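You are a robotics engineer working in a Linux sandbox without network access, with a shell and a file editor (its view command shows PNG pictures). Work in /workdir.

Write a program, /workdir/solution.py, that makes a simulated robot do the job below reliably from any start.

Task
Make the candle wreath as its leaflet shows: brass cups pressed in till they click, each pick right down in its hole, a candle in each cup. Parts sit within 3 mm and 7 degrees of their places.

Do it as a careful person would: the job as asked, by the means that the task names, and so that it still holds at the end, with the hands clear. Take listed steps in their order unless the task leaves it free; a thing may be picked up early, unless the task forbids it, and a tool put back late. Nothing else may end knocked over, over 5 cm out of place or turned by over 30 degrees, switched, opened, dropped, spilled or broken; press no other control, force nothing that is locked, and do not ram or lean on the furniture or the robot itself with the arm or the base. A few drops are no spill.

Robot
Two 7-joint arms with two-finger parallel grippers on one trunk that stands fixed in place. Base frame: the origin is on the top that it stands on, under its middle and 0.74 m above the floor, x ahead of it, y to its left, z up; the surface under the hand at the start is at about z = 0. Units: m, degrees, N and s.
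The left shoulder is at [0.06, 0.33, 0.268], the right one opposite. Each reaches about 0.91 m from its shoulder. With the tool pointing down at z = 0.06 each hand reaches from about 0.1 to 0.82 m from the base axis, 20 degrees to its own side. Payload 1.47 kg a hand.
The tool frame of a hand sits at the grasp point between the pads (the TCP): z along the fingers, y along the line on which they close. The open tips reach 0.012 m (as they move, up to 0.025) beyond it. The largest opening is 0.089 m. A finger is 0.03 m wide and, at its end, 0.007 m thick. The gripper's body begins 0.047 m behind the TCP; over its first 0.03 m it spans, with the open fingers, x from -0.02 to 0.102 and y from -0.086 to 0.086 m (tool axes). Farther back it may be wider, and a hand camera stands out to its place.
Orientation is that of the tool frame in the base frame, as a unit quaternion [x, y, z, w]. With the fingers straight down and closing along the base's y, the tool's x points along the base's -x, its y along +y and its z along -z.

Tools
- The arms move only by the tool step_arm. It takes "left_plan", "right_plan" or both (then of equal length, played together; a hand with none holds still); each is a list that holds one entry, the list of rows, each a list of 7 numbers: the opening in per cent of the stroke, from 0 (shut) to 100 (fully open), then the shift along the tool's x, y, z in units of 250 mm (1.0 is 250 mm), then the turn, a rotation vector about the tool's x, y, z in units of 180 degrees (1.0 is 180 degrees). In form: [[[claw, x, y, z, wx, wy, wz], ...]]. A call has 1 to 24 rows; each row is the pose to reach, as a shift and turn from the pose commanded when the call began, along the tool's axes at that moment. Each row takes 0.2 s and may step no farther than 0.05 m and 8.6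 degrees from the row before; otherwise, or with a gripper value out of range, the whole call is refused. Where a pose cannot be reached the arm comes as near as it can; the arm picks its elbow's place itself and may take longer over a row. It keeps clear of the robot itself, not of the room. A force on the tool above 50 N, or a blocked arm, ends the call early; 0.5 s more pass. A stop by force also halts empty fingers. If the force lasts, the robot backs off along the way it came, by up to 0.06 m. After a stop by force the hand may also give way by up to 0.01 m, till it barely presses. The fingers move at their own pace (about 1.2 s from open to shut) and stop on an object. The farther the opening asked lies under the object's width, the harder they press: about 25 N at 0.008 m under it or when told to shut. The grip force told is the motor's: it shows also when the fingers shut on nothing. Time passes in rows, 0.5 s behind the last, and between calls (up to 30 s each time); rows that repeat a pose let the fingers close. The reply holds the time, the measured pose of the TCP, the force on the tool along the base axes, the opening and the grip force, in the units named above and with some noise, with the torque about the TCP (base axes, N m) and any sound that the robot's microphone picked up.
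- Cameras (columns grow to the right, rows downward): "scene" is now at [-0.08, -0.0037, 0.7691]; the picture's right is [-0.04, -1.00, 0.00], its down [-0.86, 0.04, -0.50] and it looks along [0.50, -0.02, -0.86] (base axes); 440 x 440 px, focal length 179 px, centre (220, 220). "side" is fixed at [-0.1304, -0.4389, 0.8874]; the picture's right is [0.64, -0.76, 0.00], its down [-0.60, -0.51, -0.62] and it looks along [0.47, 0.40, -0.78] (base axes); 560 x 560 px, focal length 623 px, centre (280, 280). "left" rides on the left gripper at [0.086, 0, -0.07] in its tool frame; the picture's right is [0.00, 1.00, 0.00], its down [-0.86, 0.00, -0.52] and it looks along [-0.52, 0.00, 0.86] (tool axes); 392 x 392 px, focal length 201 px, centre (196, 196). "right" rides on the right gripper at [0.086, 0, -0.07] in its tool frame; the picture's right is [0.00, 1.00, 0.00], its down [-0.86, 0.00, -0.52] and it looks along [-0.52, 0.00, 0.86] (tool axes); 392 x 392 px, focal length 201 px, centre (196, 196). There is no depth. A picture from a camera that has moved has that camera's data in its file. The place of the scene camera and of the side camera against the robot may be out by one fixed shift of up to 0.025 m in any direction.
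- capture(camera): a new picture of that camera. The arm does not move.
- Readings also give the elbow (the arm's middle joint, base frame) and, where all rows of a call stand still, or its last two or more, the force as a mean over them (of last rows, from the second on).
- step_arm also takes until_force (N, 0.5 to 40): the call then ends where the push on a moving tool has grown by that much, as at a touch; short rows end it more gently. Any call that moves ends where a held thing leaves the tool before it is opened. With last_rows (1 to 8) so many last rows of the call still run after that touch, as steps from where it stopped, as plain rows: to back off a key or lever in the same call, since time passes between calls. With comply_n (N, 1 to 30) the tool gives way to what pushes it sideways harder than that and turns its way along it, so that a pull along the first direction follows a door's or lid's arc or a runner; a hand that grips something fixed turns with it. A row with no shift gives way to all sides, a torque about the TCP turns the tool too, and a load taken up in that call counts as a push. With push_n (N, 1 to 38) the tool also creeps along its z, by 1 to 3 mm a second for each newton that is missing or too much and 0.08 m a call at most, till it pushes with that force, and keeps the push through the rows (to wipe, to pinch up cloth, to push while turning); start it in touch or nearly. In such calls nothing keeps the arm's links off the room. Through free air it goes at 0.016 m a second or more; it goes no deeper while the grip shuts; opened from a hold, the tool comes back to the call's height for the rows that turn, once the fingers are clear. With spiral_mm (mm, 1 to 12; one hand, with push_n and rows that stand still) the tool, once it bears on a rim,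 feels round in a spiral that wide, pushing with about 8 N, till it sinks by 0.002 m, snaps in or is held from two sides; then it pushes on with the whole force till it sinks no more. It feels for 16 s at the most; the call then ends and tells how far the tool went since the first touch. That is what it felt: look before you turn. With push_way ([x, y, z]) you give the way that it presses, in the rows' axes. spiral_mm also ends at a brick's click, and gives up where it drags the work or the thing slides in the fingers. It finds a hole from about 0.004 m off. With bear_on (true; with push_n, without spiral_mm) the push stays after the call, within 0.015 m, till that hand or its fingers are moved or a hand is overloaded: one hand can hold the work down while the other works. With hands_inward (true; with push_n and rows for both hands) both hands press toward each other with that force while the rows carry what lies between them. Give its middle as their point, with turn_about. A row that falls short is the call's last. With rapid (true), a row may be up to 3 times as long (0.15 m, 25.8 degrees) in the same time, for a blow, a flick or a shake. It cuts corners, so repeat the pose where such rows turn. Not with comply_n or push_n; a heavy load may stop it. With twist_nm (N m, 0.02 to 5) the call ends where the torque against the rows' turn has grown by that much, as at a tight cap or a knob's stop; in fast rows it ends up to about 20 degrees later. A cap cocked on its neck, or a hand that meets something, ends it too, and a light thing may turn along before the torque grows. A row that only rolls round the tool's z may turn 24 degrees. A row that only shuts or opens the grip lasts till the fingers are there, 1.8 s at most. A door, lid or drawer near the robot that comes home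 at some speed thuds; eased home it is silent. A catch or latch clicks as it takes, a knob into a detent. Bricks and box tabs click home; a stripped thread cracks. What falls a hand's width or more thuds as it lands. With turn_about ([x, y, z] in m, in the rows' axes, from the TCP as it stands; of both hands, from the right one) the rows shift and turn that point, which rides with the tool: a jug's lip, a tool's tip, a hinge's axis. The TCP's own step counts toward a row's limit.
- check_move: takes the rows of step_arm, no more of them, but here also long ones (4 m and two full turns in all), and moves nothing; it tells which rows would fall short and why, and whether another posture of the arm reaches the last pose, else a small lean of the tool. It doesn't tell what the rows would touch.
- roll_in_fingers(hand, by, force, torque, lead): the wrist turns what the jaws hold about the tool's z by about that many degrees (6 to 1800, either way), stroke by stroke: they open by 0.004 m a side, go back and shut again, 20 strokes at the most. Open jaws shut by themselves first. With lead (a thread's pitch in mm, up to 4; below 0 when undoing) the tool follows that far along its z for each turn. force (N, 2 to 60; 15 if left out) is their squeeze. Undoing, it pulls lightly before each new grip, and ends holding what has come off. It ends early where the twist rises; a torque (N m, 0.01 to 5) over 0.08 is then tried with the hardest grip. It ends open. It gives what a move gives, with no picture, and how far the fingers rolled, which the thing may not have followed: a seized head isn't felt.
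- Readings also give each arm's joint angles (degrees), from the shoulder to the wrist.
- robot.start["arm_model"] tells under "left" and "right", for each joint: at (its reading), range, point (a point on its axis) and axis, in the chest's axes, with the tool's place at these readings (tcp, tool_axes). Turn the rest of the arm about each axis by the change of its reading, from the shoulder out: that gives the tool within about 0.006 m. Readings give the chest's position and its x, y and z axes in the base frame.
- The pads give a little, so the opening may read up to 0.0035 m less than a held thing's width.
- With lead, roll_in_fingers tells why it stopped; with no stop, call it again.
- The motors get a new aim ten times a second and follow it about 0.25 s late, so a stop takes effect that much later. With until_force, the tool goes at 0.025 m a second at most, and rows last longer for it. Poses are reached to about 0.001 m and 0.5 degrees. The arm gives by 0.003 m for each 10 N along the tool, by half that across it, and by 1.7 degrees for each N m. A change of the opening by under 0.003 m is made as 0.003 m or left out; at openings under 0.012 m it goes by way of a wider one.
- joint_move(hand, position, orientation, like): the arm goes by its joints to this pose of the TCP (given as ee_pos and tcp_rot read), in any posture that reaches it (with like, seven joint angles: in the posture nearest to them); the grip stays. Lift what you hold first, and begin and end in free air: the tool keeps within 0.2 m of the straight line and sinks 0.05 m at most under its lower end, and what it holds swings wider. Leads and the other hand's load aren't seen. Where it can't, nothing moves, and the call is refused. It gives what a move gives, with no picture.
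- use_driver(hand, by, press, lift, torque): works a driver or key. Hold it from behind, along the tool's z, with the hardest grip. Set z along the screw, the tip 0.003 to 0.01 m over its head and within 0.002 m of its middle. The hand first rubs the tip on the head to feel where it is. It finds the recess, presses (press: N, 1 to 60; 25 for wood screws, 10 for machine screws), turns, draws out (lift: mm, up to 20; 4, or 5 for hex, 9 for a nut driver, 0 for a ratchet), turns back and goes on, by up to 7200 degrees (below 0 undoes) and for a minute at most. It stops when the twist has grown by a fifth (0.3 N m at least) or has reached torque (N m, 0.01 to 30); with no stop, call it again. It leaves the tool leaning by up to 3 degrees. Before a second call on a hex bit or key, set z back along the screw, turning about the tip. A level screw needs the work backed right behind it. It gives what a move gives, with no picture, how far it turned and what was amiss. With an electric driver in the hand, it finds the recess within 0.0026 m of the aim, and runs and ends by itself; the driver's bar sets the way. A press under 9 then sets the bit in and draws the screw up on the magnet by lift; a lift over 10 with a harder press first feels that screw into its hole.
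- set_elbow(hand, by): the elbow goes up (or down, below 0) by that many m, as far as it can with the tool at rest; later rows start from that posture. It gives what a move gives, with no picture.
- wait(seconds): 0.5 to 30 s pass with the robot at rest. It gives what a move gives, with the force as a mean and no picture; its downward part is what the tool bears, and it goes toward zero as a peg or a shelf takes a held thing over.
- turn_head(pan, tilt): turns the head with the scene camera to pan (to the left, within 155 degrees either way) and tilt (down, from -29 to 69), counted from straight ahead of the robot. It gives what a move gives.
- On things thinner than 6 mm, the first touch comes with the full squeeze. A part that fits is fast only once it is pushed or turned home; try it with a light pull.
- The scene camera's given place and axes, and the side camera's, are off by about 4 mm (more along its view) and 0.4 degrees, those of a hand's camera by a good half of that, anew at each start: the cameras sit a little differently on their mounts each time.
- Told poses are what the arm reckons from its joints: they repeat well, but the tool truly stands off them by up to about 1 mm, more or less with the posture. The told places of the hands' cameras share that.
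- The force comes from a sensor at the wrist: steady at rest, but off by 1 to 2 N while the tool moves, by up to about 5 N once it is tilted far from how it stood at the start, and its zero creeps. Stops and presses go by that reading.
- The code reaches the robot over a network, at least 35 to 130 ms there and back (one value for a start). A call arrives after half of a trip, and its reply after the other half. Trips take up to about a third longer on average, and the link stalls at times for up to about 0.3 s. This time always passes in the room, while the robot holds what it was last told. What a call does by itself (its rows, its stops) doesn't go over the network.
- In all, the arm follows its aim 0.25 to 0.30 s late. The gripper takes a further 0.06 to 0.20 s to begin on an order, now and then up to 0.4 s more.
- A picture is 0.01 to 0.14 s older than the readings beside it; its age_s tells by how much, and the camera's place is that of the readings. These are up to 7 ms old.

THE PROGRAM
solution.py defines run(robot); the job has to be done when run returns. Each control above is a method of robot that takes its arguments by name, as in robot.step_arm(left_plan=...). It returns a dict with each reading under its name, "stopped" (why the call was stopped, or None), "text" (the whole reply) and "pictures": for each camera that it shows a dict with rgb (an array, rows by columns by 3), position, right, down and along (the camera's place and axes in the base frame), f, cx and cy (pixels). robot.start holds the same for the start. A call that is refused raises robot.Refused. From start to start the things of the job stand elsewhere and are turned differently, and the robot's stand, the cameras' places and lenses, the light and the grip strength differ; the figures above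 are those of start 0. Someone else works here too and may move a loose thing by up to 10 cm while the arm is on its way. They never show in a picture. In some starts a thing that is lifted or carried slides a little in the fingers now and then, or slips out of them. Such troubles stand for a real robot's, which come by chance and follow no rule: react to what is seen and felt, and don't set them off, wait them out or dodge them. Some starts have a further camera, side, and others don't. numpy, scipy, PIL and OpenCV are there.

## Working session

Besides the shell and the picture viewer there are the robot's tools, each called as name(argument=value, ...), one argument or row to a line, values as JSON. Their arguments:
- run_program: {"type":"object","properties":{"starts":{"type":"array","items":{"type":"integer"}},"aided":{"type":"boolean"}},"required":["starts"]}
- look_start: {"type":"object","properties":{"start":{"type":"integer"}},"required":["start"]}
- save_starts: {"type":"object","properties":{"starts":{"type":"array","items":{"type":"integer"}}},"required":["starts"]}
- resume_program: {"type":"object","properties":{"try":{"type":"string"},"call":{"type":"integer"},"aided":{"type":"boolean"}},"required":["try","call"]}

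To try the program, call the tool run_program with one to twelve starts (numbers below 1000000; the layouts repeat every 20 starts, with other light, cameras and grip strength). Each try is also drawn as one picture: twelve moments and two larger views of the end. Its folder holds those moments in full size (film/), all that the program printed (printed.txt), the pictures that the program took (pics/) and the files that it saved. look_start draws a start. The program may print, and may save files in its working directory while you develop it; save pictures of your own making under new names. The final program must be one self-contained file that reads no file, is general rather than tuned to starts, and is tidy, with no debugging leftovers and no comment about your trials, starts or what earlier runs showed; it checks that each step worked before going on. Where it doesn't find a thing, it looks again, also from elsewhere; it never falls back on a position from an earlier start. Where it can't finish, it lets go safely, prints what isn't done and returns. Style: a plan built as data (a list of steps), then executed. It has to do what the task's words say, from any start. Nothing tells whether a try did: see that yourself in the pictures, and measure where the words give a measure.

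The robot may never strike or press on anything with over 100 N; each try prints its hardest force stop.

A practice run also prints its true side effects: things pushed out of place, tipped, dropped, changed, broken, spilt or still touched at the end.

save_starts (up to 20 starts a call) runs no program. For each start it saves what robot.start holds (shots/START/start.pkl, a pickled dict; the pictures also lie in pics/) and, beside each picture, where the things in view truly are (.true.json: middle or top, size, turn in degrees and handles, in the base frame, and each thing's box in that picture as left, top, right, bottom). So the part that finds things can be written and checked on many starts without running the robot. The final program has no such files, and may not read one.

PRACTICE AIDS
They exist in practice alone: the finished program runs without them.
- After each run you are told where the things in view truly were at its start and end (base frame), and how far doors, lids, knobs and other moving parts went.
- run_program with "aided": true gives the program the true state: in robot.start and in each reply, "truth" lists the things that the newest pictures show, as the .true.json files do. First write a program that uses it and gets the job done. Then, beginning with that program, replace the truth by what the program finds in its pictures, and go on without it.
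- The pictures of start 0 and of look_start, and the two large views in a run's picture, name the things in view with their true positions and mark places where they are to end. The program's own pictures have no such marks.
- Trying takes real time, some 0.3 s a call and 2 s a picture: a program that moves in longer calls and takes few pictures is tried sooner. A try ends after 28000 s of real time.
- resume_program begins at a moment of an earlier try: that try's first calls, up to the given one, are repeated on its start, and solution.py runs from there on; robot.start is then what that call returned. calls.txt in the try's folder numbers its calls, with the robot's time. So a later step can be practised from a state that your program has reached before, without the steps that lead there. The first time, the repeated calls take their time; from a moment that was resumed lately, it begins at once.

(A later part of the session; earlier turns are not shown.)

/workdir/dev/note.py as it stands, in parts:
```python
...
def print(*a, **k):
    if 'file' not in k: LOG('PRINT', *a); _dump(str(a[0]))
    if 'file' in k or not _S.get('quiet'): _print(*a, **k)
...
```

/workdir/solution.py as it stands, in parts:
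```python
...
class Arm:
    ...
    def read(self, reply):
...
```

View /workdir/v/end_023.png

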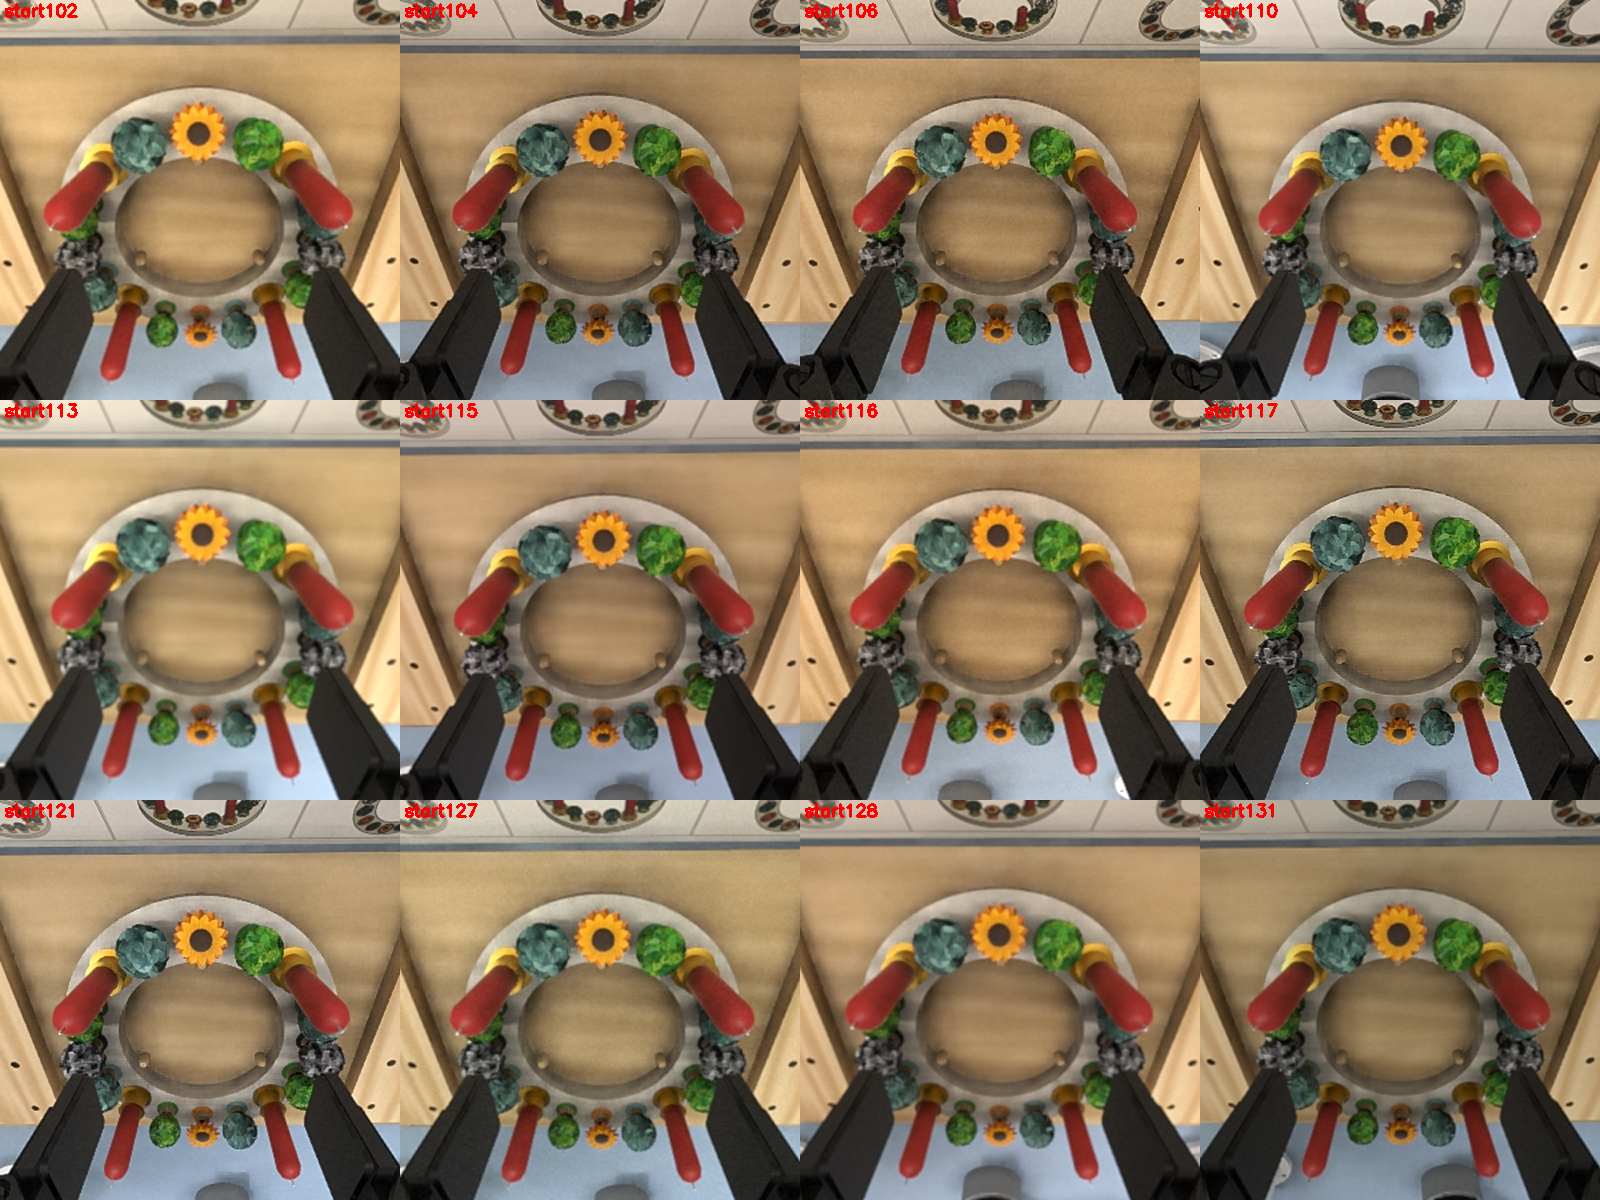

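View /workdir/runs/023_start131/film.png

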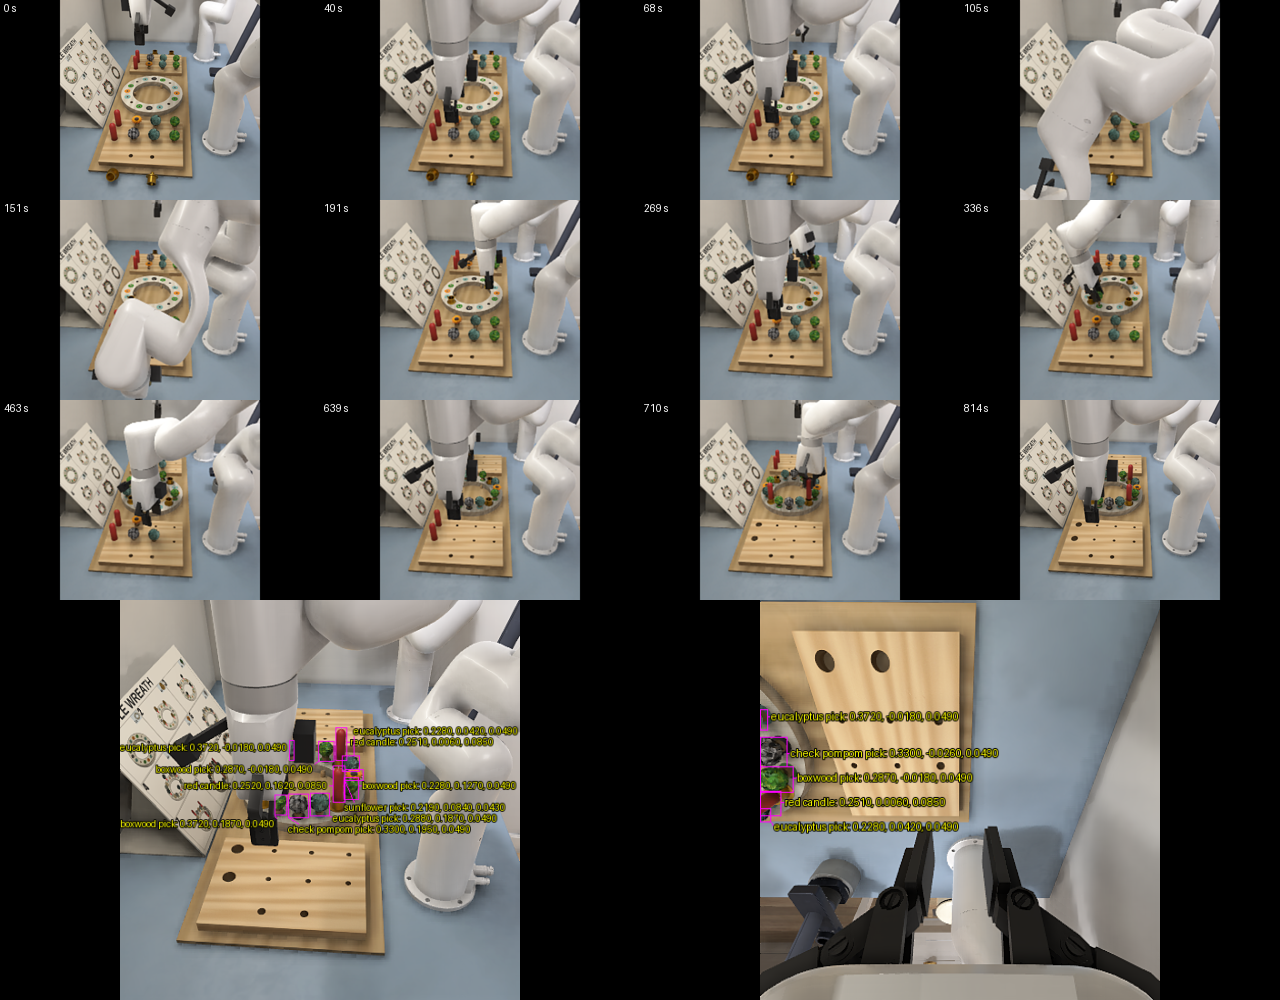

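```bash
cd /workdir; for d in runs/022_* runs/023_*; do cmp -s solution.py $d/solution.py || echo "differs: $d"; done; echo compared; grep -nE "open\(|pickle|json|truth|imwrite|np\.save|NOTE|TODO|sleep" solution.py; python -c "import ast;ast.parse(open('solution.py').read());print('parses')"; cat runs/022_*/printed.txt runs/023_*/printed.txt | sort | uniq -c
```

```text
compared
parses
      4 Setback: the brass cup doesn't sit right.
      2 Setback: the brass cup left the fingers.
      1 Setback: the fingers met something on their way to the brass cup.
      1 Setback: the fingers met something on their way to the sunflower pick.
```

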